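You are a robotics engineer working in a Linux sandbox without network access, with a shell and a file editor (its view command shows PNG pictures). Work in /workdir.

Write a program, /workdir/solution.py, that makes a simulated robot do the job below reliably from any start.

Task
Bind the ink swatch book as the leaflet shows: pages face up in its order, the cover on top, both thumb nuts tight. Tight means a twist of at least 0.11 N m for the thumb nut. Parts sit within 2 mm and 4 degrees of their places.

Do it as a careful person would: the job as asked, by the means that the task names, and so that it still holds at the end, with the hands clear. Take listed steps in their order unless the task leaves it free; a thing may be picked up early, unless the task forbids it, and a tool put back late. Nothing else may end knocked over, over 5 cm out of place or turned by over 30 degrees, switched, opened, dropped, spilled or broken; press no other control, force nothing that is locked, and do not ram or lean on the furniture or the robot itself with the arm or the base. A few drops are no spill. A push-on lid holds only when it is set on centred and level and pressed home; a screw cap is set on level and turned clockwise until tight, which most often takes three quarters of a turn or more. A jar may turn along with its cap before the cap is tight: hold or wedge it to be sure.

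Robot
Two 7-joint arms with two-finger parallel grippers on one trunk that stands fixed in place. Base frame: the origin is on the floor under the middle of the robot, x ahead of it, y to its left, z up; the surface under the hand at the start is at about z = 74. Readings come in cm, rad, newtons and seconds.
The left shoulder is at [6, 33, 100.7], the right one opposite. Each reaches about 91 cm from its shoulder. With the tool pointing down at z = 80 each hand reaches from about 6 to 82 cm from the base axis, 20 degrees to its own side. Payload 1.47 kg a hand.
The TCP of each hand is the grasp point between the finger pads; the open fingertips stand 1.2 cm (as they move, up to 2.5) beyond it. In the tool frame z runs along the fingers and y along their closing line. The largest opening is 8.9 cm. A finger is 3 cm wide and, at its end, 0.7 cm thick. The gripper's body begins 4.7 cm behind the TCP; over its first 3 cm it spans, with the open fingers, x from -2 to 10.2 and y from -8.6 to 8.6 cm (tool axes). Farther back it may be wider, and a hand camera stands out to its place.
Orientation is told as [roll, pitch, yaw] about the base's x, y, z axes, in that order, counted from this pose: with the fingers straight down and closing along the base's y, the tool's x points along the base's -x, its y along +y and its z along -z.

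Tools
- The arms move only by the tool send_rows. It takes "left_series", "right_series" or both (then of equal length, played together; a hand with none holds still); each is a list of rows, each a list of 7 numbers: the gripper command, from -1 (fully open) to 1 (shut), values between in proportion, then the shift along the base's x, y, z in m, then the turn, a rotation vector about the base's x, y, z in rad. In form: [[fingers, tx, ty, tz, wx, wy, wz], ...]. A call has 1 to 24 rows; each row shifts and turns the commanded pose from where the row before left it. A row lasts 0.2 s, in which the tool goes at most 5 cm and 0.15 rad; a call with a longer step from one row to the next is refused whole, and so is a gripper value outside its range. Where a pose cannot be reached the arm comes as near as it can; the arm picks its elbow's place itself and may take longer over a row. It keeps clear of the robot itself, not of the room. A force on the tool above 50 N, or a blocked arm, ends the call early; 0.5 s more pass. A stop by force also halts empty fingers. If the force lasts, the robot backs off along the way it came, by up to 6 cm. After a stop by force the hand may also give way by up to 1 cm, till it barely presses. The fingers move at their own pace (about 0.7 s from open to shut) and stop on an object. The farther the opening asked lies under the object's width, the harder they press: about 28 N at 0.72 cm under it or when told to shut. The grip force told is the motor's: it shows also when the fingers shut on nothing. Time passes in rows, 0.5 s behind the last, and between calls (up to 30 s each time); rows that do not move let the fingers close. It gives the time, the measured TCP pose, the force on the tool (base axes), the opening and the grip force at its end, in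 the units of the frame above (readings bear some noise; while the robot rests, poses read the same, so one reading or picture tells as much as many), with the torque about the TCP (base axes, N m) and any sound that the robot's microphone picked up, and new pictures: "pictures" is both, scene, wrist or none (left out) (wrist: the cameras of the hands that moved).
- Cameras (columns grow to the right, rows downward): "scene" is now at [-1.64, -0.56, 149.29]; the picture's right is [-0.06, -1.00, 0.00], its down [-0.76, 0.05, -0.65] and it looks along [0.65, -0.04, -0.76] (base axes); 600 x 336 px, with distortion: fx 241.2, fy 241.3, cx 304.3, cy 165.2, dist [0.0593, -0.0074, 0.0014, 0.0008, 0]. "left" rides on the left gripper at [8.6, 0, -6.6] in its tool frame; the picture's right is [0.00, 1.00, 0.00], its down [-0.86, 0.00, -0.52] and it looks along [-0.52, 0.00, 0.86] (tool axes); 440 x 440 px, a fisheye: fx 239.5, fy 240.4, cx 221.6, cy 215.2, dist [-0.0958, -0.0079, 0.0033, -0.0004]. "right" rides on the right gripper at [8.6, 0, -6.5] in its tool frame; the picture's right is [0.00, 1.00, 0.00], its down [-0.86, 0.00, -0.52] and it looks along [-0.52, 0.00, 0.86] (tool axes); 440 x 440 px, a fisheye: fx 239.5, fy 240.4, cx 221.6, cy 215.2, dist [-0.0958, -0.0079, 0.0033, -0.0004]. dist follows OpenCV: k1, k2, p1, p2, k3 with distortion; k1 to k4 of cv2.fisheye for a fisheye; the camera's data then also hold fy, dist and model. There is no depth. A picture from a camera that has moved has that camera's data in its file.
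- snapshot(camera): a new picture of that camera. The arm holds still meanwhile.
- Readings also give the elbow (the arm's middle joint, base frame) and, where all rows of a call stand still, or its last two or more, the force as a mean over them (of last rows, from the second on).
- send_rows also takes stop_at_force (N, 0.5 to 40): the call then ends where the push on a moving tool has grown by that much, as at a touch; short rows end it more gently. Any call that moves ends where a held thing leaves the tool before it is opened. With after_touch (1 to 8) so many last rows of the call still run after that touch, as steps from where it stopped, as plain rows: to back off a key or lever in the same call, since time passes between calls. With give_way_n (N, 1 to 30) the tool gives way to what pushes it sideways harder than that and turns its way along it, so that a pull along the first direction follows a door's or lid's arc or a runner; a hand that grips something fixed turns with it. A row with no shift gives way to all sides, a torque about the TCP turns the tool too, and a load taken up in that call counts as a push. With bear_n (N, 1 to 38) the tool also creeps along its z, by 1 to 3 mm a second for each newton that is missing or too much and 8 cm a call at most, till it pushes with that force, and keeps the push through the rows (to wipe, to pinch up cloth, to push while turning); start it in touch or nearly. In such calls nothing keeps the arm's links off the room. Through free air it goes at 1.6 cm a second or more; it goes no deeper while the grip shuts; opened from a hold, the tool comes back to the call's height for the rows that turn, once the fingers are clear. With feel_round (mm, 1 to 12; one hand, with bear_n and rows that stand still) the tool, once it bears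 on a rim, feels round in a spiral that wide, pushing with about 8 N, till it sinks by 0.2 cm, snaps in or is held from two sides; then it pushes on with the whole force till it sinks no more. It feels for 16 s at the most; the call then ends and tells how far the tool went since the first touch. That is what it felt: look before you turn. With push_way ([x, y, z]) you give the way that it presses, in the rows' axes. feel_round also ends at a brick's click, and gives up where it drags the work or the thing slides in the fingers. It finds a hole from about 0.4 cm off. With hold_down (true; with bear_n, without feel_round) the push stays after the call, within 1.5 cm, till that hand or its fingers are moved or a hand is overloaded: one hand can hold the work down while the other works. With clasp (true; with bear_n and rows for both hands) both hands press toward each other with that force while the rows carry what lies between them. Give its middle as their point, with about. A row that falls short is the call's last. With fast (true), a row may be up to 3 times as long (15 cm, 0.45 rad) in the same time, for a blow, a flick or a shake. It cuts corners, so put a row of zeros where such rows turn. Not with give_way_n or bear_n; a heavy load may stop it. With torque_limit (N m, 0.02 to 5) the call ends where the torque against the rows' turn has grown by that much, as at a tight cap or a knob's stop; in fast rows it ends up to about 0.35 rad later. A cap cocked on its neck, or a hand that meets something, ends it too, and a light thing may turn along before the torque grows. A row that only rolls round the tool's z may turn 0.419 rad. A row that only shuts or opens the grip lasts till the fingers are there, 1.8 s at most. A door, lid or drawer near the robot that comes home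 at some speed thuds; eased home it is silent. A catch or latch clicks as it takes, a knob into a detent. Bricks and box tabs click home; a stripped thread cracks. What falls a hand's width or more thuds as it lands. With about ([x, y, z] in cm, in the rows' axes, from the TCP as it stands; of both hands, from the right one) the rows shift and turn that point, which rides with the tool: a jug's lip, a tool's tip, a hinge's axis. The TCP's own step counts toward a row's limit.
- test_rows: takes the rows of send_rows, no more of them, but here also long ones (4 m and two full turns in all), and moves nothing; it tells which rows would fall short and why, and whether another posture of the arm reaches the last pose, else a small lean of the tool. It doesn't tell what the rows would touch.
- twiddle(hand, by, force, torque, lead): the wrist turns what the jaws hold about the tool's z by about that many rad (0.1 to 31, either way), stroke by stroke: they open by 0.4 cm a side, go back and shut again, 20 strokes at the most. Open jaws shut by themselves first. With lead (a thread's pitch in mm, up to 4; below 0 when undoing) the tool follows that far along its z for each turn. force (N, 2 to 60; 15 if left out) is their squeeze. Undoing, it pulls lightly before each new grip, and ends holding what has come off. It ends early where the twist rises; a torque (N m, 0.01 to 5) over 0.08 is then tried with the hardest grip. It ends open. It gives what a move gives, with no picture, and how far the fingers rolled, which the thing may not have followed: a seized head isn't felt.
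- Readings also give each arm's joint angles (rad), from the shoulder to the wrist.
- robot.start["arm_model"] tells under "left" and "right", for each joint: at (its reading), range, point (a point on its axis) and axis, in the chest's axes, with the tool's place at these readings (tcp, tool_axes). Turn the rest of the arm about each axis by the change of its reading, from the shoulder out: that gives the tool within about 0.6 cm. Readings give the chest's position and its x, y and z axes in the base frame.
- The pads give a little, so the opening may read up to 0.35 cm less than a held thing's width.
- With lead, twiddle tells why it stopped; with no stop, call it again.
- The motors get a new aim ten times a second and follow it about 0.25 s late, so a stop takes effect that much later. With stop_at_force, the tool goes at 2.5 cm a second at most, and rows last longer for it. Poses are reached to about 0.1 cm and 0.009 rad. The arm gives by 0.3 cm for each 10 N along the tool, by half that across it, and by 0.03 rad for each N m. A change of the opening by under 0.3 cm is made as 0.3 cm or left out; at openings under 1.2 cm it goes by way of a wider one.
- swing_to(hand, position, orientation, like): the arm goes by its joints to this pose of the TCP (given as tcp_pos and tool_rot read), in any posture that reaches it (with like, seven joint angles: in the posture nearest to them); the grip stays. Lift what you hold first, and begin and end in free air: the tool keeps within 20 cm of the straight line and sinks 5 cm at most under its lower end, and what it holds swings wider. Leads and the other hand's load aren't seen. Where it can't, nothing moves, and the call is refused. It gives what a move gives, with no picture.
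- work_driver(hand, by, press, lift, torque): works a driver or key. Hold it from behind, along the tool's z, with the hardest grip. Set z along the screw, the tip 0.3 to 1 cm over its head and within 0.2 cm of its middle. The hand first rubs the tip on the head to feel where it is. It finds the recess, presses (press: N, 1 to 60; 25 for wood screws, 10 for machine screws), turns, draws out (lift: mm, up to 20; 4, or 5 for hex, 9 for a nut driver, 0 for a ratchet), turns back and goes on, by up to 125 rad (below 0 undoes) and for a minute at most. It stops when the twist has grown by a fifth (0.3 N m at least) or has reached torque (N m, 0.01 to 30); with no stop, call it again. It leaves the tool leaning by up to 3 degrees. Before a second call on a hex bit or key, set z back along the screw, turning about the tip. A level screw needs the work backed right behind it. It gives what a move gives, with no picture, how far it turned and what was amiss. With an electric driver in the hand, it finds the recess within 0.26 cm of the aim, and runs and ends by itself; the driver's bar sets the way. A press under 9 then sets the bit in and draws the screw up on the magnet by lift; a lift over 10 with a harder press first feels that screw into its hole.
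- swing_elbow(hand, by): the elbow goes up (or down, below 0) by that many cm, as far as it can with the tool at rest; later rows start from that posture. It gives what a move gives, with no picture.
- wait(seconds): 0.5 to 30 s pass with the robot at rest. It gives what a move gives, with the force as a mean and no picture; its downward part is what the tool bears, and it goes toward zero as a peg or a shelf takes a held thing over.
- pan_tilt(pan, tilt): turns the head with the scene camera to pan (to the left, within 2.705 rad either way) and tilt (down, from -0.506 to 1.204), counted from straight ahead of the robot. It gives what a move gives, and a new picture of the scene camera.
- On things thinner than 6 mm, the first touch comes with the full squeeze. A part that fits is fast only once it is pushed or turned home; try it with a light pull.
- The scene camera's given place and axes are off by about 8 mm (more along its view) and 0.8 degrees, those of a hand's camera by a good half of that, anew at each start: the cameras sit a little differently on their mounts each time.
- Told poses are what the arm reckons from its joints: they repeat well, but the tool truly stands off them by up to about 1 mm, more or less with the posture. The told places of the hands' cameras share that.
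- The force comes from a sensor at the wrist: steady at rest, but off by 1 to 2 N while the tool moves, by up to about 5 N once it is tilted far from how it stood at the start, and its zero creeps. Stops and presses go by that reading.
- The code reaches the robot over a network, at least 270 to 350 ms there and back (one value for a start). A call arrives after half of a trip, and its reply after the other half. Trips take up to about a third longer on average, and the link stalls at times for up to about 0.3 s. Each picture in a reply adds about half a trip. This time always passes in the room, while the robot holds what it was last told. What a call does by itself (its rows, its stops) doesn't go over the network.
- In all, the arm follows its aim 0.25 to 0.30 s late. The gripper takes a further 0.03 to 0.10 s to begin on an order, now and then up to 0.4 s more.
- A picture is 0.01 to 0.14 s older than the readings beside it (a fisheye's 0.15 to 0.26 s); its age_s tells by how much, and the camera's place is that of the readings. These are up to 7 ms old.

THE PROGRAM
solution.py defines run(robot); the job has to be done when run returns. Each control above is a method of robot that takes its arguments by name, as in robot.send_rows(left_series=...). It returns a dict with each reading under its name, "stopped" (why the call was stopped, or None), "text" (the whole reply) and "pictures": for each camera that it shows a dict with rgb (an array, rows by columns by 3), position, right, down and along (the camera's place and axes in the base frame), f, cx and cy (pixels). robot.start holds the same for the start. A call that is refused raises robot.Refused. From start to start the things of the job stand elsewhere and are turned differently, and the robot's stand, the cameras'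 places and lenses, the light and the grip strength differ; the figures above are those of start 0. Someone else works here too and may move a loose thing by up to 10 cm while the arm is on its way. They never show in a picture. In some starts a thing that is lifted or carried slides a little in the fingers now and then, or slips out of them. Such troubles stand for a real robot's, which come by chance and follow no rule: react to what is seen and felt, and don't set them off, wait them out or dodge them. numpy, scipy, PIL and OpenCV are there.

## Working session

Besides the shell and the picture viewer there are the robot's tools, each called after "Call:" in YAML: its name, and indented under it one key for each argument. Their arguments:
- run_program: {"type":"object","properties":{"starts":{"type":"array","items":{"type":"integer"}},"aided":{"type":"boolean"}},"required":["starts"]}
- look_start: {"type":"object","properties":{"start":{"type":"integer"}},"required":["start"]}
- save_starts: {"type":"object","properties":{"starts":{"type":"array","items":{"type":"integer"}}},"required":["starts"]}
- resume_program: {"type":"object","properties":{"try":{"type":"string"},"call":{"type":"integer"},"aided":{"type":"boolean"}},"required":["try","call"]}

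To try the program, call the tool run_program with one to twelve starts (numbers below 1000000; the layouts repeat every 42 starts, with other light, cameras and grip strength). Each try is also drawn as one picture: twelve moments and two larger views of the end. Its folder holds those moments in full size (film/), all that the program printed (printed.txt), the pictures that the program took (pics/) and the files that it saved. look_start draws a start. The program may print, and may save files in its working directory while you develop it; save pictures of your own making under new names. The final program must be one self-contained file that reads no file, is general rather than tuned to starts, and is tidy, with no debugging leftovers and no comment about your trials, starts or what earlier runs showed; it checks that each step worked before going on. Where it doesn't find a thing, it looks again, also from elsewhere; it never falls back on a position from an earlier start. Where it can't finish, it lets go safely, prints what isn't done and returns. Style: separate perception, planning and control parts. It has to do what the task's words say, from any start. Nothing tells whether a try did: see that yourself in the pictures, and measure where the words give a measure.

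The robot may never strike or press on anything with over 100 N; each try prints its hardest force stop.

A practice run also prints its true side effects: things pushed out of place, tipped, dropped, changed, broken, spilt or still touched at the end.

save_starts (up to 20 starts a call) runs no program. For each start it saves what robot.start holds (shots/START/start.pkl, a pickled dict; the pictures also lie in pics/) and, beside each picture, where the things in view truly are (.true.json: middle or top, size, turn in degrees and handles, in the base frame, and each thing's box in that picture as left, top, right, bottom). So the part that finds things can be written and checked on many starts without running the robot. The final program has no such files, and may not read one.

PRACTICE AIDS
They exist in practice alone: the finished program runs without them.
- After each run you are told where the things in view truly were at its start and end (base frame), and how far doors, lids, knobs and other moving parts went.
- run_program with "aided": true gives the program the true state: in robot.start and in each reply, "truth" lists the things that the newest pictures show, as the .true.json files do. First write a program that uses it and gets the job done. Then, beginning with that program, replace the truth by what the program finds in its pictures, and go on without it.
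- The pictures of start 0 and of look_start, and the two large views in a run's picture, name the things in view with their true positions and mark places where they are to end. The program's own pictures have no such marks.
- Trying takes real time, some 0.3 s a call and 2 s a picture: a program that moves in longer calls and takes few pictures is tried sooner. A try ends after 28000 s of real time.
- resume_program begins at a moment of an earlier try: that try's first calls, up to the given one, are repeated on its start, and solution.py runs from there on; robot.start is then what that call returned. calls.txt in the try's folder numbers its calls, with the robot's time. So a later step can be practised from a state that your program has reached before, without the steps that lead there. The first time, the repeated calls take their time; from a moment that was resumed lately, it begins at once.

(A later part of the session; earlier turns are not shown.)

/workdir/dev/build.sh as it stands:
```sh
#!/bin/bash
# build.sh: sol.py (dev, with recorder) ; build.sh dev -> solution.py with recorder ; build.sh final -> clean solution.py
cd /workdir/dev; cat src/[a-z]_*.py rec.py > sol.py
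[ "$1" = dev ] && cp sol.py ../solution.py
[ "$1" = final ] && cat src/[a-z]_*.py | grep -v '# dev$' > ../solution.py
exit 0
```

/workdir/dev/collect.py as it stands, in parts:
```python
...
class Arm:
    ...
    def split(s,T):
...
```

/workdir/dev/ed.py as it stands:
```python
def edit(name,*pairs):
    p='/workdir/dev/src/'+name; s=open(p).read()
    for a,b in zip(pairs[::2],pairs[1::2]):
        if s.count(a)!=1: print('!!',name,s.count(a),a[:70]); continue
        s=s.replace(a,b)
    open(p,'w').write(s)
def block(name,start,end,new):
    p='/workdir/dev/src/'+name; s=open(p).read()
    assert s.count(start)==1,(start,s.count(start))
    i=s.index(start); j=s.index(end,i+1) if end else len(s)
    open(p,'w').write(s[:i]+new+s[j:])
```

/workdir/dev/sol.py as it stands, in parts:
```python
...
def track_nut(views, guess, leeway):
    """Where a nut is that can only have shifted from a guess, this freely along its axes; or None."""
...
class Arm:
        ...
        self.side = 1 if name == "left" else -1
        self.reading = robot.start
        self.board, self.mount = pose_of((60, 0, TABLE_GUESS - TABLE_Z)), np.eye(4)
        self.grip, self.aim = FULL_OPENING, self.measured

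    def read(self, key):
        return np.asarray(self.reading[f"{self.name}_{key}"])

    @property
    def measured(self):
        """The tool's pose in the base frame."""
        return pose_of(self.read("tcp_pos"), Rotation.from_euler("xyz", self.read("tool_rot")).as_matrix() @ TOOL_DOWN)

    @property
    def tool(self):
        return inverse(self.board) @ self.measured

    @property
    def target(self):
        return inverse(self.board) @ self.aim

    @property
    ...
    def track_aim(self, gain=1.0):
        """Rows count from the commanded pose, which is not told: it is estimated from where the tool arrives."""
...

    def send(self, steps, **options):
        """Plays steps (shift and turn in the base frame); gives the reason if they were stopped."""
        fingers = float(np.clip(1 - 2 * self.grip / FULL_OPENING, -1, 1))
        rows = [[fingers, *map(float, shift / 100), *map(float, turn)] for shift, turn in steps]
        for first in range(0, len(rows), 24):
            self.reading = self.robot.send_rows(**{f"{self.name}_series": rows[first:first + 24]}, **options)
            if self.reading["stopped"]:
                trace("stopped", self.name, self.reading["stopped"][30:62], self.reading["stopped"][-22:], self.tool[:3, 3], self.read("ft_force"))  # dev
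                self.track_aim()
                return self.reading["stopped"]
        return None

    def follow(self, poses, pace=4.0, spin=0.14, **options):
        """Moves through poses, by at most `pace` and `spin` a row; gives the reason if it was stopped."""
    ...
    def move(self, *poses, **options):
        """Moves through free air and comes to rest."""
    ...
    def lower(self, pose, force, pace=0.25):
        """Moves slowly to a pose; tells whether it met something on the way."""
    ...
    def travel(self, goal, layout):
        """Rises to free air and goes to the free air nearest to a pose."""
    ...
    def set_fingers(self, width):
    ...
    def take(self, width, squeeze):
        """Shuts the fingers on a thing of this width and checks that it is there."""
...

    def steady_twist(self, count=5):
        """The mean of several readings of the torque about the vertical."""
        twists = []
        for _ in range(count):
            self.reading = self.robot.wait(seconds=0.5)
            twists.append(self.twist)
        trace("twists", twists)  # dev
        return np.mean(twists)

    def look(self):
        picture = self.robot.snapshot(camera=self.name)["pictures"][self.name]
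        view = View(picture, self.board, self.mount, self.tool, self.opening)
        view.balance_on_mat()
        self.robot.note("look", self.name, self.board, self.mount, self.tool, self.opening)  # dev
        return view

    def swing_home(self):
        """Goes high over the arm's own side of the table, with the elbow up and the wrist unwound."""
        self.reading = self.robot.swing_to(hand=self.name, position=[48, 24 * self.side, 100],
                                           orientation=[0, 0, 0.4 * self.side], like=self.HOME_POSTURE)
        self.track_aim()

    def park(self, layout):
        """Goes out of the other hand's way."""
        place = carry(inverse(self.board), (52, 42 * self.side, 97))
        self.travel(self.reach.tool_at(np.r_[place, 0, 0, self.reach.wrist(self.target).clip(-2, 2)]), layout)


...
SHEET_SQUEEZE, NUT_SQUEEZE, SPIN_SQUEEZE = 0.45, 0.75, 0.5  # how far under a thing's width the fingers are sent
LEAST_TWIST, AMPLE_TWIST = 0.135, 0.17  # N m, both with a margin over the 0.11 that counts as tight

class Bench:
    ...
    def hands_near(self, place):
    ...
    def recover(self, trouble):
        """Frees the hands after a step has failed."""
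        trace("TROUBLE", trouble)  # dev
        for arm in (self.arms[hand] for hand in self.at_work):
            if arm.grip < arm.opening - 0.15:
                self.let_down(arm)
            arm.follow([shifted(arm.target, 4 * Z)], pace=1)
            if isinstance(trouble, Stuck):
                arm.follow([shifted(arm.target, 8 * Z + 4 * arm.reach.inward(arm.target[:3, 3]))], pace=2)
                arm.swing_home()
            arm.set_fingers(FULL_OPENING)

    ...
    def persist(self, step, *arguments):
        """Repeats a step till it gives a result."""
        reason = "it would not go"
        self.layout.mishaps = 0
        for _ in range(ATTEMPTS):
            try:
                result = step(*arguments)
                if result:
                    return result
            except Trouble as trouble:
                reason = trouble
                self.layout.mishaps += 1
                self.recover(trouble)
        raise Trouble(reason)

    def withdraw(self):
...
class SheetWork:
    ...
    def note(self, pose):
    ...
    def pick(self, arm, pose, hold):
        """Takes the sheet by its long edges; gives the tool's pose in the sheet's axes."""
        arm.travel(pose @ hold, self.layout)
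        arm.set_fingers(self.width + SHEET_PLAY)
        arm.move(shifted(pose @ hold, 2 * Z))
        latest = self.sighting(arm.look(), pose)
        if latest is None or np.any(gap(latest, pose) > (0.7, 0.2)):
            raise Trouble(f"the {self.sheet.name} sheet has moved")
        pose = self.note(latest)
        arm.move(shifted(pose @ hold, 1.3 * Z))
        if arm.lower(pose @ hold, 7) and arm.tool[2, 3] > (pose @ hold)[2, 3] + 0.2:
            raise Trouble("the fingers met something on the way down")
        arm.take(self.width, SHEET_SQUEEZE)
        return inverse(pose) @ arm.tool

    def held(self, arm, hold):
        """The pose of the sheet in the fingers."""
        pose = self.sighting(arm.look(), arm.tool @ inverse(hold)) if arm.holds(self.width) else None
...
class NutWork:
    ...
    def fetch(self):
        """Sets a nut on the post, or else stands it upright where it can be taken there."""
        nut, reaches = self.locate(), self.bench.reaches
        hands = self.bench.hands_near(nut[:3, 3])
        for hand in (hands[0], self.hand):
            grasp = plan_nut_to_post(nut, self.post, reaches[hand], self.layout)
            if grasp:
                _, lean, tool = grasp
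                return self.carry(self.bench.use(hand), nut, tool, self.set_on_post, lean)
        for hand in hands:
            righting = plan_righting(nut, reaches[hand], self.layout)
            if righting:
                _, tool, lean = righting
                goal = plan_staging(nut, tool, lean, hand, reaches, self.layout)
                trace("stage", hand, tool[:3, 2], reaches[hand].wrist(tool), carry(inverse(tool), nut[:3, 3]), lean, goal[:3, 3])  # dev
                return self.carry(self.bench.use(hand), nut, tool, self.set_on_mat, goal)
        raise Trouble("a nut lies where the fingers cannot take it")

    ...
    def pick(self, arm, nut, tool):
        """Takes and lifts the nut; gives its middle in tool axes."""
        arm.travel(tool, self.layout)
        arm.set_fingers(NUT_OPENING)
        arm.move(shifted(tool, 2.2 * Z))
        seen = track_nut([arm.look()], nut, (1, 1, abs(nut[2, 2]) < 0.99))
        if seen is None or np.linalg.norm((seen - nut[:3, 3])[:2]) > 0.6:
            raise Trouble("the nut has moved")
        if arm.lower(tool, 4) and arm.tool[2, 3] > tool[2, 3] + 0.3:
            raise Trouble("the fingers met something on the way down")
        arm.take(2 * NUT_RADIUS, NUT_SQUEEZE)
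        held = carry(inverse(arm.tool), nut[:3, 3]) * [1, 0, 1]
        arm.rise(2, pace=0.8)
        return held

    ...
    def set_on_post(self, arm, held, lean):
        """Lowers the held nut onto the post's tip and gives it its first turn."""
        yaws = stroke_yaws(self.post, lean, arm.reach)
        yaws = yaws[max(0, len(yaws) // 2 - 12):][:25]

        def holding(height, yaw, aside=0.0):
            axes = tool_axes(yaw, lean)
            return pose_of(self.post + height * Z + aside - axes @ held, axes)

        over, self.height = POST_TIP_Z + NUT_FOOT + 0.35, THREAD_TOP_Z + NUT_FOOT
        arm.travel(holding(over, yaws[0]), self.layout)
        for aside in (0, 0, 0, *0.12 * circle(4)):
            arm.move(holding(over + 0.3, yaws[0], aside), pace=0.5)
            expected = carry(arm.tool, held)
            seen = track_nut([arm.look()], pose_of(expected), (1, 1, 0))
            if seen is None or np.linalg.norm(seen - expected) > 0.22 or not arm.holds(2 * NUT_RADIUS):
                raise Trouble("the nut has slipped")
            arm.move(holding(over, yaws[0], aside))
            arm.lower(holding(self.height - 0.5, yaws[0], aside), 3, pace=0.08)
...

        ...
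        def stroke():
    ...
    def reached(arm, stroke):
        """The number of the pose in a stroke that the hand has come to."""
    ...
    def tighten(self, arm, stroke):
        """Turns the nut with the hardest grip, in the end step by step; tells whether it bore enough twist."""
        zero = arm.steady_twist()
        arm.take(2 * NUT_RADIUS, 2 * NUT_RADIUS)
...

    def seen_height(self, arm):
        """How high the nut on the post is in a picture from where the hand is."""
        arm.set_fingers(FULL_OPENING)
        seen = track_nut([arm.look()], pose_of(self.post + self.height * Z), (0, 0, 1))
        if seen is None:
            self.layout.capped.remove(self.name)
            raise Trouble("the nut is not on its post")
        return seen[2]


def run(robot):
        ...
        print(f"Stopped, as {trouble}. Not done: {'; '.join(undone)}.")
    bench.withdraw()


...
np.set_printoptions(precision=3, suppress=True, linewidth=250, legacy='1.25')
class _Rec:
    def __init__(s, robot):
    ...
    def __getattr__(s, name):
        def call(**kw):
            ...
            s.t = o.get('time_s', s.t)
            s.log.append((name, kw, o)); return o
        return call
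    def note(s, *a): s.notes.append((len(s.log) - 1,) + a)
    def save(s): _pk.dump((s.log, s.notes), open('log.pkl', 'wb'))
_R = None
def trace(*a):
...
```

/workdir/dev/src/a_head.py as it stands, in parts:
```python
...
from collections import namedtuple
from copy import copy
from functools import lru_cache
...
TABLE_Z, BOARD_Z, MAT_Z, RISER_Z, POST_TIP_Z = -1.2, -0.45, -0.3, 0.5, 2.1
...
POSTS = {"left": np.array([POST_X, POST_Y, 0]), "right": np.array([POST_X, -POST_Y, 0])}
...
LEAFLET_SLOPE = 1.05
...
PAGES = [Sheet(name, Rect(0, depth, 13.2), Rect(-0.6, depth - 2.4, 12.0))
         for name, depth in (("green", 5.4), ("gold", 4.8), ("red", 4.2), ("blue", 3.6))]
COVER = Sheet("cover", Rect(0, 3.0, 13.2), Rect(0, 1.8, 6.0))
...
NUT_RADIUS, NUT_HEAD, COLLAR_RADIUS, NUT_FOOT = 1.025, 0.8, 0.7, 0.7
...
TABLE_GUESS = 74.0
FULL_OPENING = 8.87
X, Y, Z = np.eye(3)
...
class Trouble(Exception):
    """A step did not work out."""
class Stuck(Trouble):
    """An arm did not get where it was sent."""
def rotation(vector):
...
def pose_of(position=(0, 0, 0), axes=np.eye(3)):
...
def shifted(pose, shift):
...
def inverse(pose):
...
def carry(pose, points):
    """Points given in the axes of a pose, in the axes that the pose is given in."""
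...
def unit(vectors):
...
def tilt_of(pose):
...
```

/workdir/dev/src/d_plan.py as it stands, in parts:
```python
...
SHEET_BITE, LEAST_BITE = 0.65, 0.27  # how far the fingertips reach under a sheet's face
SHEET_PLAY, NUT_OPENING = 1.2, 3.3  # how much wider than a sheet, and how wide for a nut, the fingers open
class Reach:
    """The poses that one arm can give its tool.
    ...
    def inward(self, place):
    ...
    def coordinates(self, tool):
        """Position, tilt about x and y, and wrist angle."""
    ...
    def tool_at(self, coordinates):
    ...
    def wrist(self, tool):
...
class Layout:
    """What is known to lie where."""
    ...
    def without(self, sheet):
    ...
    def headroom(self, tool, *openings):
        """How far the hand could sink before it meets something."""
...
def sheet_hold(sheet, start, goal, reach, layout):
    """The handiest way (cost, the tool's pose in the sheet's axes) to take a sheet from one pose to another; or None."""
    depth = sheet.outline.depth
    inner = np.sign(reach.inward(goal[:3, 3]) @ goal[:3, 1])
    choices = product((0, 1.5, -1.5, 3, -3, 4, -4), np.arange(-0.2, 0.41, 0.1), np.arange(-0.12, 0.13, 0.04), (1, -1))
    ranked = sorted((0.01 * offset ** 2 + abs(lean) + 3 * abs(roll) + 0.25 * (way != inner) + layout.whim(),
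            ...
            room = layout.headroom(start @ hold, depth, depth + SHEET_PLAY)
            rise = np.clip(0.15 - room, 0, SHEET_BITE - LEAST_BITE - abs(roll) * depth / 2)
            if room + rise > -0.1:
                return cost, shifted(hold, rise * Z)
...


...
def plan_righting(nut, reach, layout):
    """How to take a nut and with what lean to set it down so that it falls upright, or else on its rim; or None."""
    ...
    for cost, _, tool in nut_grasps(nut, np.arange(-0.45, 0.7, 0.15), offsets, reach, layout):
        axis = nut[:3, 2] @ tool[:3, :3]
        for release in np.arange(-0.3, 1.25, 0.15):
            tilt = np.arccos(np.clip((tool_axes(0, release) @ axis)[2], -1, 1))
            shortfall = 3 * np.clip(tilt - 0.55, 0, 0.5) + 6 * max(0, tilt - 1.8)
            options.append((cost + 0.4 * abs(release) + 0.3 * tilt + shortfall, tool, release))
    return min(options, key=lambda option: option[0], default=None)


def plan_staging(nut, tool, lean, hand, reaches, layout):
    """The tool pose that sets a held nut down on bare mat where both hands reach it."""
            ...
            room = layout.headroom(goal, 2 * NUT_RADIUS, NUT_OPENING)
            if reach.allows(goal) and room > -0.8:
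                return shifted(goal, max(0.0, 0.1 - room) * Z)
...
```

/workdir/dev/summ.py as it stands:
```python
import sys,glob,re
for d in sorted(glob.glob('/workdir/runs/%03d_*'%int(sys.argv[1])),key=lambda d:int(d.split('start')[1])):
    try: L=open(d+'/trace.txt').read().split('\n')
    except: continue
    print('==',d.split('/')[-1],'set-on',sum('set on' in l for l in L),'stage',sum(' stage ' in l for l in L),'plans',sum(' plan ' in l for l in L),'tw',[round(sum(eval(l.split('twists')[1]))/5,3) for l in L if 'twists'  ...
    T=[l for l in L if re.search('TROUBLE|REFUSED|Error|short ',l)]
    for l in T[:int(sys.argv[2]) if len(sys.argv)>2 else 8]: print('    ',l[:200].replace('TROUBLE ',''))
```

```bash
cd /workdir/dev && python3 - <<'EOF'
from ed import *
edit('a_head.py',"FULL_OPENING = 8.87","FULL_OPENING, FINGER_WIDTH = 8.87, 3.0")
edit('d_plan.py',
"""            rise = np.clip(0.15 - room, 0, SHEET_BITE - LEAST_BITE - abs(roll) * depth / 2)
""","""            bite = SHEET_BITE + (abs(lean) * FINGER_WIDTH - abs(roll) * depth) / 2
            rise = np.clip(0.15 - room, 0, bite - LEAST_BITE)
""",
'''    """The handiest way (cost, the tool's pose in the sheet's axes) to take a sheet from one pose to another; or None."""''',
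'''    """The handiest hold (cost, tool pose in the sheet's axes) to take a sheet from one pose to another; or None."""''')
edit('e_arm.py',
"""    def send(self, steps, **options):""",'''    def call(self, control, **arguments):
        try:
            self.reading = getattr(self.robot, control)(**arguments)
        except self.robot.Refused as refusal:
            self.track_aim()
            raise Stuck(f"the {self.name} arm refused to move") from refusal

    def send(self, steps, **options):''',
"""self.reading = self.robot.send_rows(**{""","""self.call("send_rows", **{""",
"""        self.reading = self.robot.swing_to(hand=self.name, position=[48, 24 * self.side, 100],
                                           orientation=[0, 0, 0.4 * self.side], like=self.HOME_POSTURE)
""","""        self.call("swing_to", hand=self.name, position=[48, 24 * self.side, 100],
                  orientation=[0, 0, 0.4 * self.side], like=self.HOME_POSTURE)
""",
"""    @property
    def reach(self):""","""    @property
    def wrist_folded(self):
        return self.read("joint angles")[5] < 0.2 or abs(self.read("joint angles")[4]) > 1.6

    @property
    def reach(self):""",
"""    def park(self, layout):""",'''    def unwind(self):
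        """Goes up from the table and home, to get out of an awkward posture."""
        self.follow([shifted(self.target, 8 * Z + 4 * self.reach.inward(self.target[:3, 3]))], pace=2)
        self.swing_home()

    def park(self, layout):''')
block('e_arm.py','    def steady_twist','    def look','''    def rest(self):
        self.call("wait", seconds=0.5)

''')
edit('f_job.py',
"""            if isinstance(trouble, Stuck):
                arm.follow([shifted(arm.target, 8 * Z + 4 * arm.reach.inward(arm.target[:3, 3]))], pace=2)
                arm.swing_home()
""","""            if isinstance(trouble, Stuck):
                arm.unwind()
""",
"""                self.recover(trouble)
""","""                with suppress(Trouble):
                    self.recover(trouble)
""",
"""        pose = self.note(latest)
        arm.move(shifted(pose @ hold, 1.3 * Z))
        if arm.lower(pose @ hold, 7) and arm.tool[2, 3] > (pose @ hold)[2, 3] + 0.2:
            raise Trouble("the fingers met something on the way down")
""","""        pose = self.note(latest)
        tool = pose @ hold
        arm.move(shifted(tool, 1.3 * Z))
        touched = arm.lower(tool, 7)
        if touched and arm.tool[2, 3] > tool[2, 3] + 0.2:
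            raise Trouble("the fingers met something on the way down")
        if not touched and self.layout.without(self.sheet).headroom(tool, self.width) < 0.1:
            arm.lower(shifted(tool, -0.7 * Z), 3, pace=0.07)  # a sheet that lies flat is pinched at the surface
""",
"track_nut([arm.look()], nut,","track_nut(arm.look(), nut,",
"track_nut([arm.look()], pose_of(expected)","track_nut(arm.look(), pose_of(expected)",
"track_nut([arm.look()], pose_of(self.post","track_nut(arm.look(), pose_of(self.post",
"""            self.layout.capped.remove(self.name)
""","""            self.layout.capped.remove(self.name)
            self.layout.nuts.insert(0, self.post)
""",
"""        hands = self.bench.hands_near(nut[:3, 3])
""","""        for name, post in POSTS.items():
            if np.linalg.norm((nut[:3, 3] - post)[:2]) < 0.4 and nut[2, 2] > 0.999:
                return self.layout.capped.append(name)
        hands = self.bench.hands_near(nut[:3, 3])
""",
"""        arm.set_fingers(NUT_OPENING)
        arm.rise(3, pace=1)

""","""        arm.set_fingers(NUT_OPENING)
        arm.rise(3, pace=1)
        arm.travel(arm.reach.tool_at(arm.reach.coordinates(arm.target) * [1, 1, 1, 0, 0, 1]), self.layout)
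        if arm.wrist_folded:
            arm.unwind()

""",
"""    bench.withdraw()""","""    with suppress(Trouble):
        bench.persist(bench.withdraw)""",
"LEAST_TWIST, AMPLE_TWIST = 0.135, 0.17","LEAST_TWIST, AMPLE_TWIST = 0.135, 0.165")
block('f_job.py','        zero = arm.steady_twist()','    def seen_height','''        arm.rest()
        zero = arm.twist
        arm.take(2 * NUT_RADIUS, 2 * NUT_RADIUS)
        if not arm.follow(stroke[1:-10], torque_limit=0.11):
            return False
        twists = [0.0, 0.0]
        for pose in stroke[self.reached(arm, stroke) + 1:][:16]:
            arm.follow([pose])
            twists = sorted(twists + [arm.twist - zero])[-2:]
            trace("twist", arm.twist - zero, arm.read("gripper_force"))  # dev
            if min(twists) > AMPLE_TWIST:
                break
        return min(twists) > LEAST_TWIST

''')
edit('a_head.py',"from copy import copy","from contextlib import suppress\nfrom copy import copy")
s=open('rec.py').read()
s=s.replace("            s.log.append((name, kw, o)); return o","            s.log.append((name, kw, o))\n            if 'heard' in o['text'] or 'sound' in o['text']: trace('SOUND', [l for l in o['text'].split('\\n') if 'heard' in l or 'sound' in l])\n            if s.t > CAP: raise SystemExit\n            return o").replace("class _Rec:","CAP = 1300\nclass _Rec:")
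open('rec.py','w').write(s)
open('summ.py','w').write('''import sys,glob,re
for d in sorted(glob.glob('/workdir/runs/%03d_*'%int(sys.argv[1])),key=lambda d:int(d.split('start')[1])):
    try: L=open(d+'/trace.txt').read().strip().split('\\n')
    except: continue
    tw=[];prev=False
    for l in L:
        if ' twist ' in l:
            if not prev: tw.append([])
            tw[-1].append(float(l.split()[3]))
        prev=' twist ' in l
    s=int(d.split('start')[1])
    print('==',s,'L%d'%(s%42),'t',L[-1].split()[1] if L[-1][:1].isdigit() else '?','set-on',sum('set on' in l for l in L),'stage',sum(' stage ' in l for l in L),'plans',sum(' plan ' in l for l in L),'tw',[(len(t),sorted(t)[-2:]) for t in tw][:6],open(d+'/printed.txt').read().strip()[:200])
    T=[l for l in L if re.search('TROUBLE|REFUSED|Error|short |SOUND',l)]
    for l in T[:int(sys.argv[2]) if len(sys.argv)>2 else 8]: print('    ',l[:200].replace('TROUBLE ',''))
''')
EOF
./build.sh dev; python3 tplan.py
cat > tnut.py <<'EOF'
from sol import *
import time
def ax(a): 
    a=unit(np.array(a,float)); v=np.cross(Z,a); return rotation(unit(v)*np.arccos(a[2])) if np.linalg.norm(v)>1e-6 else (np.eye(3) if a[2]>0 else rotation(np.pi*X))
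C=[((63.45,-4.5),(5.359,28.33,-.2),(-.06,1,0)),((63.45,.5),(13.177,23.06,-.15),(1,.04,0)),((63.45,.5),(-18.34,18.48,-.8),(0,0,-1)),((63.45,.5),(-9,16,.1),(0,0,-1)),((63.45,.5),(-17,7.6,-.2),(1,0,0)),((63.45,.5),(-17,7.6,-.2),(-1,0,0)),((68.45,10.5),(-17,24.8,-.2),(1,0,0)),((68.45,10.5),(-17,24.8,-.2),(-1,0,0)),((63.45,.5),(-9,16,.7),(.6,.8,0)),((63.45,.5),(-9,16,.7),(1,-.3,0)),((63.45,.5),(-9,16,.7),(-1,.3,0))]
for b,p,a in C:
    F=np.array([*b,75.2]); R={h:Reach(np.array([6,33*s,100.7])-F) for h,s in (('left',1),('right',-1))}
    L=Layout(); L.bound=PAGES+[COVER]; L.leaflet=pose_of((15.5,10,TABLE_Z),rotation(-LEAFLET_SLOPE*Y))
    nut=pose_of(p,ax(a)); t=time.time()
    for h in R:
        r=plan_righting(nut,R[h],L)
        if r is None: print(p,a,h,None); continue
        c,tool,rel=r; g=plan_staging(nut,tool,rel,h,R,L); n2=g@inverse(tool)@nut
        print(p,a,h,'cost %.2f wrist %.1f lean %.2f'%(c,R[h].wrist(tool),np.arcsin(tool[2,0])),'held',carry(inverse(tool),nut[:3,3]),'rel %.2f'%rel,'wrist %.1f'%R[h].wrist(g),'nut',n2[:3,3],'tilt %.0f'%np.degrees(tilt_of(n2)),'%.1fs'%(time.time()-t))
EOF
python3 tnut.py
```

```text
61.5 -9.5 [[0, 0], [0.3, 0]] | gr r 0.0 -0.65 [0. 0.] 1 | go r 0.0 -0.65 [0. 0.] 1 | re l 3.0 -0.65 [-0.  0.] -1 | bl r 0.0 -0.65 [0. 0.] 1 | co r 0.0 -0.65 [0. 0.] 1  0.1s
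61.5 10.5 [[0, 0.45], [0, 0]] | gr r -3.0 -0.65 [0. 0.] 1 | go l 0.0 -0.65 [-0.  0.] -1 | re l 0.0 -0.65 [-0.  0.] -1 | bl l 0.0 -0.65 [-0.  0.] -1 | co l 0.0 -0.65 [-0.  0.] -1  0.1s
66.5 -9.5 [[0.3, 0], [inf, 0]] | gr r 0.0 -0.65 [0. 0.] 1 | go r 0.0 -0.65 [0. 0.] 1 | re l 3.0 -0.41 [-0.  -0.3] -1 | bl r 0.0 -0.65 [0. 0.] 1 | co r -3.0 -0.65 [0. 0.] 1  0.2s
66.5 -4.5 [[0.15, 0.15], [0.45, 0]] | gr r 0.0 -0.65 [0. 0.] 1 | go r 0.0 -0.65 [0. 0.] 1 | re l 3.0 -0.65 [-0.  -0.1] -1 | bl r 0.0 -0.65 [0. 0.] 1 | co l 1.5 -0.55 [-0.  -0.2] -1  0.1s
66.5 0.5 [[0, 0.3], [0.3, 0]] | gr r 0.0 -0.65 [0. 0.] 1 | go r -1.5 -0.65 [0. 0.] 1 | re l 0.0 -0.65 [-0.  0.] -1 | bl r -1.5 -0.65 [0. 0.] 1 | co l 1.5 -0.65 [-0.  0.] -1  0.1s
66.5 10.5 [[0, inf], [0, 0.3]] | gr r -3.0 -0.41 [-0.   0.3] 1 | go l 0.0 -0.65 [-0.  0.] -1 | re l 0.0 -0.65 [-0.  0.] -1 | bl l 1.5 -0.65 [-0.  0.] -1 | co l 0.0 -0.65 [-0.  0.] -1  0.2s
71.5 -9.5 [[0.6, 0.3], [inf, 0.15]] | gr r -3.0 -0.65 [0. 0.] 1 | go r -3.0 -0.65 [0. 0.] 1 | re l 4.0 0.04 [ 0.12 -0.39] -1 | bl r -1.5 -0.65 [0.  0.1] 1 | co r -1.5 -0.27 [-0.    0.39] 1  0.3s
71.5 0.5 [[0.3, 0.6], [0.6, 0.3]] | gr r -3.0 -0.42 [0.04 0.2 ] 1 | go r -1.5 -0.29 [0.04 0.3 ] 1 | re l 1.5 -0.30 [ 0.04 -0.3 ] -1 | bl r -3.0 -0.31 [0.04 0.3 ] 1 | co l 3.0 -0.32 [ 0.04 -0.3 ] -1  0.3s
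71.5 10.5 [[0.15, inf], [0.3, 0.6]] | gr r -4.0 0.01 [0.12 0.39] 1 | go l 1.5 -0.65 [-0.  0.] -1 | re l 0.0 -0.65 [ 0.04 -0.  ] -1 | bl l 1.5 -0.41 [-0.  -0.3] -1 | co l 1.5 -0.65 [ 0.04 -0.  ] -1  0.4s
(5.359, 28.33, -0.2) (-0.06, 1, 0) left cost 0.73 wrist 1.8 lean -0.30 held [0.    0.    2.099] rel 0.75 wrist 1.3 nut [-5.    17.     1.115] tilt 30 0.4s
(5.359, 28.33, -0.2) (-0.06, 1, 0) right None
(13.177, 23.06, -0.15) (1, 0.04, 0) left cost 3.09 wrist 0.2 lean 0.60 held [-0.6    0.     2.099] rel 1.20 wrist 1.3 nut [-6.    13.     0.811] tilt 56 0.2s
(13.177, 23.06, -0.15) (1, 0.04, 0) right None
(-18.34, 18.48, -0.8) (0, 0, -1) left cost 3.71 wrist 0.3 lean -0.15 held [0.    0.    2.499] rel 1.20 wrist 1.3 nut [-11.     18.      1.198] tilt 103 2.0s
(-18.34, 18.48, -0.8) (0, 0, -1) right cost 3.69 wrist 1.9 lean -0.15 held [0.    0.    2.499] rel 1.20 wrist 1.3 nut [-11.     18.      1.526] tilt 103 3.6s
(-9, 16, 0.1) (0, 0, -1) left cost 3.68 wrist 1.6 lean -0.15 held [-0.     0.     2.499] rel 1.20 wrist 1.3 nut [-9.    16.     1.198] tilt 103 1.8s
(-9, 16, 0.1) (0, 0, -1) right cost 3.67 wrist 1.6 lean -0.15 held [0.    0.    2.499] rel 1.20 wrist -1.3 nut [-9.    16.     1.198] tilt 103 2.9sTraceback (most recent call last):
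  File "/workdir/dev/tnut.py", line 13, in <module>
    c,tool,rel=r; g=plan_staging(nut,tool,rel,h,R,L); n2=g@inverse(tool)@nut
                    ~~~~~~~~~~~~^^^^^^^^^^^^^^^^^^^^
  File "/workdir/dev/sol.py", line 912, in plan_staging
    raise Trouble("there is no room on the mat for a nut")
sol.Trouble: there is no room on the mat for a nut
```

```bash
cd /workdir/dev && python3 - <<'EOF'
from ed import *
edit('d_plan.py',
"bite = SHEET_BITE + (abs(lean) * FINGER_WIDTH - abs(roll) * depth) / 2","bite = SHEET_BITE + (-abs(roll) * depth if roll else abs(lean) * FINGER_WIDTH) / 2",
"np.arange(-0.2, 0.41, 0.1), np.arange(-0.12, 0.13, 0.04), (1, -1))","0.1 * np.arange(-2, 5), 0.04 * np.arange(-3, 4), (1, -1))",
"""        axis = nut[:3, 2] @ tool[:3, :3]
""","""        axis, held = nut[:3, 2] @ tool[:3, :3], carry(inverse(tool), nut[:3, 3])
""",
"""            options.append((cost + 0.4 * abs(release) + 0.3 * tilt + shortfall, tool, release))""",
"""            fall = FINGER_WIDTH / 2 * abs(np.sin(release)) + held[0] * np.sin(release)
            options.append((cost + 0.3 * fall + 0.4 * tilt + shortfall, tool, release))""",
"room > -0.8:","room > -1.5:")
EOF
./build.sh dev; python3 tplan.py | tail -3; sed -i 's/(15.5,10,/(15.5,-5,/' tnut.py; python3 tnut.py
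```

```text
71.5 -9.5 [[0.6, 0.3], [inf, 0.15]] | gr r -3.0 -0.65 [0. 0.] 1 | go r -3.0 -0.65 [0. 0.] 1 | re l 3.0 -0.52 [ 0.12 -0.1 ] -1 relay[-10.   9.]| bl r -1.5 -0.65 [-0.   0.1] 1 | co r -1.5 -0.27 [-0.    0.39] 1  0.5s
71.5 0.5 [[0.3, 0.6], [0.6, 0.3]] | gr r -3.0 -0.42 [0.04 0.2 ] 1 | go r -1.5 -0.37 [0.04 0.3 ] 1 | re l 1.5 -0.35 [ 0.04 -0.3 ] -1 | bl r -3.0 -0.34 [0.04 0.3 ] 1 | co l 3.0 -0.33 [ 0.04 -0.3 ] -1  0.3s
71.5 10.5 [[0.15, inf], [0.3, 0.6]] | gr r -3.0 -0.49 [0.08 0.2 ] 1 relay[-10.  -3.]| go l 1.5 -0.65 [0. 0.] -1 | re l 0.0 -0.65 [ 0.04 -0.  ] -1 | bl l 1.5 -0.41 [-0.  -0.3] -1 | co l 1.5 -0.65 [ 0.04 -0.  ] -1  0.6s
(5.359, 28.33, -0.2) (-0.06, 1, 0) left cost 0.73 wrist 1.8 lean -0.30 held [0.    0.    2.099] rel 1.20 wrist 1.3 nut [-5.    17.     1.371] tilt 4 0.4s
(5.359, 28.33, -0.2) (-0.06, 1, 0) right None
(13.177, 23.06, -0.15) (1, 0.04, 0) left cost 1.37 wrist 0.2 lean 0.15 held [-0.6   -0.     1.899] rel 1.20 wrist 1.3 nut [-6.    13.     0.884] tilt 30 0.2s
(13.177, 23.06, -0.15) (1, 0.04, 0) right None
(-18.34, 18.48, -0.8) (0, 0, -1) left cost 3.83 wrist 0.3 lean -0.15 held [0.    0.    2.499] rel 1.20 wrist 1.3 nut [-11.     18.      1.198] tilt 103 1.9s
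(-18.34, 18.48, -0.8) (0, 0, -1) right cost 3.80 wrist 1.9 lean -0.15 held [0.    0.    2.499] rel 1.20 wrist 1.3 nut [-11.     18.      1.526] tilt 103 3.6s
(-9, 16, 0.1) (0, 0, -1) left cost 3.79 wrist 1.6 lean -0.15 held [-0.     0.     2.499] rel 1.20 wrist 1.3 nut [-9.    16.     1.198] tilt 103 1.9s
(-9, 16, 0.1) (0, 0, -1) right cost 3.79 wrist 1.6 lean -0.15 held [0.    0.    2.499] rel 1.20 wrist 1.3 nut [-9.    16.     1.756] tilt 103 3.1s
(-17, 7.6, -0.2) (1, 0, 0) left cost 1.35 wrist 0.6 lean 0.30 held [0.    0.    2.099] rel 1.20 wrist 1.3 nut [-11.      8.      1.343] tilt 38 0.4s
(-17, 7.6, -0.2) (1, 0, 0) right cost 1.39 wrist -0.8 lean 0.30 held [0.    0.    2.099] rel 1.20 wrist -1.3 nut [-11.      8.      1.343] tilt 38 0.9s
(-17, 7.6, -0.2) (-1, 0, 0) left cost 0.84 wrist -2.6 lean -0.30 held [0.    0.    2.099] rel 1.20 wrist -1.3 nut [-11.      8.      1.371] tilt 4 0.4s
(-17, 7.6, -0.2) (-1, 0, 0) right cost 0.74 wrist 2.3 lean -0.30 held [0.    0.    2.099] rel 1.20 wrist 1.3 nut [-11.      8.      1.371] tilt 4 0.9s
(-17, 24.8, -0.2) (1, 0, 0) left cost 1.37 wrist -0.1 lean 0.30 held [0.    0.    2.099] rel 1.20 wrist -1.3 nut [-11.      3.      1.371] tilt 38 0.3s
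(-17, 24.8, -0.2) (1, 0, 0) right None
(-17, 24.8, -0.2) (-1, 0, 0) left cost 1.88 wrist -0.1 lean 0.60 held [-0.6    0.     2.099] rel -0.30 wrist -0.1 nut [-11.      3.      0.803] tilt 38 0.3s
(-17, 24.8, -0.2) (-1, 0, 0) right None
(-9, 16, 0.7) (0.6, 0.8, 0) left cost 0.58 wrist 1.3 lean -0.00 held [0.    0.    1.899] rel 1.20 wrist 1.3 nut [-9.    16.     1.415] tilt 21 0.2s
(-9, 16, 0.7) (0.6, 0.8, 0) right cost 0.61 wrist 0.1 lean -0.00 held [0.    0.    1.899] rel 1.20 wrist 1.3 nut [-9.    16.     1.743] tilt 21 0.3s
(-9, 16, 0.7) (1, -0.3, 0) left cost 0.61 wrist 0.0 lean -0.00 held [0.    0.    1.899] rel 1.20 wrist 1.3 nut [-9.    16.     1.415] tilt 21 0.1s
(-9, 16, 0.7) (1, -0.3, 0) right cost 0.65 wrist -1.1 lean -0.00 held [0.    0.    1.899] rel 1.20 wrist -1.3 nut [-9.    16.     1.415] tilt 21 0.3s
(-9, 16, 0.7) (-1, 0.3, 0) left cost 1.88 wrist 0.0 lean 0.60 held [-0.6    0.     2.099] rel -0.30 wrist 0.0 nut [-9.    16.     0.803] tilt 38 0.1s
(-9, 16, 0.7) (-1, 0.3, 0) right cost 0.58 wrist 2.1 lean -0.00 held [0.    0.    1.899] rel 1.20 wrist 1.3 nut [-9.    16.     1.743] tilt 21 0.3s
```

```bash
cd /workdir/dev && python3 - <<'EOF'
from ed import *
edit('d_plan.py',"cost + 0.3 * fall + 0.4 * tilt + shortfall","cost + 0.3 * (fall + abs(release) + tilt) + shortfall","np.clip(tilt - 0.55, 0, 0.5)","np.clip(tilt - 0.45, 0, 0.6)")
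EOF
./build.sh dev; python3 tnut.py | grep left
```

```text
(5.359, 28.33, -0.2) (-0.06, 1, 0) left cost 1.01 wrist 1.8 lean -0.30 held [0.    0.    2.099] rel 0.90 wrist 1.3 nut [-5.    17.     1.224] tilt 21 0.4s
(13.177, 23.06, -0.15) (1, 0.04, 0) left cost 1.90 wrist 0.2 lean 0.15 held [-0.6   -0.     1.899] rel 1.20 wrist 1.3 nut [-6.    13.     0.884] tilt 30 0.1s
(-18.34, 18.48, -0.8) (0, 0, -1) left cost 4.31 wrist 0.3 lean -0.15 held [0.    0.    2.499] rel 1.20 wrist 1.3 nut [-11.     18.      1.198] tilt 103 2.3s
(-9, 16, 0.1) (0, 0, -1) left cost 4.28 wrist 1.6 lean -0.15 held [-0.     0.     2.499] rel 1.20 wrist 1.3 nut [-9.    16.     1.198] tilt 103 1.9s
(-17, 7.6, -0.2) (1, 0, 0) left cost 1.65 wrist 0.6 lean -0.30 held [0.6   0.    1.899] rel 0.90 wrist 1.3 nut [-11.      8.      1.818] tilt 21 0.4s
(-17, 7.6, -0.2) (-1, 0, 0) left cost 1.13 wrist -2.6 lean -0.30 held [0.    0.    2.099] rel 0.90 wrist -1.3 nut [-11.      8.      1.224] tilt 21 0.4s
(-17, 24.8, -0.2) (1, 0, 0) left cost 1.67 wrist -0.1 lean -0.30 held [0.6   0.    1.899] rel 0.90 wrist -1.3 nut [-11.      3.      1.818] tilt 21 0.3s
(-17, 24.8, -0.2) (-1, 0, 0) left cost 2.21 wrist -0.1 lean 0.60 held [-0.6    0.     2.099] rel -0.30 wrist -0.1 nut [-11.      3.      0.803] tilt 38 0.3s
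(-9, 16, 0.7) (0.6, 0.8, 0) left cost 0.90 wrist 1.3 lean -0.00 held [0.    0.    1.899] rel 1.20 wrist 1.3 nut [-9.    16.     1.415] tilt 21 0.2s
(-9, 16, 0.7) (1, -0.3, 0) left cost 0.93 wrist 0.0 lean -0.00 held [0.    0.    1.899] rel 1.20 wrist 1.3 nut [-9.    16.     1.415] tilt 21 0.1s
(-9, 16, 0.7) (-1, 0.3, 0) left cost 2.20 wrist 0.0 lean 0.60 held [-0.6    0.     2.099] rel -0.30 wrist 0.0 nut [-9.    16.     0.803] tilt 38 0.1s
```

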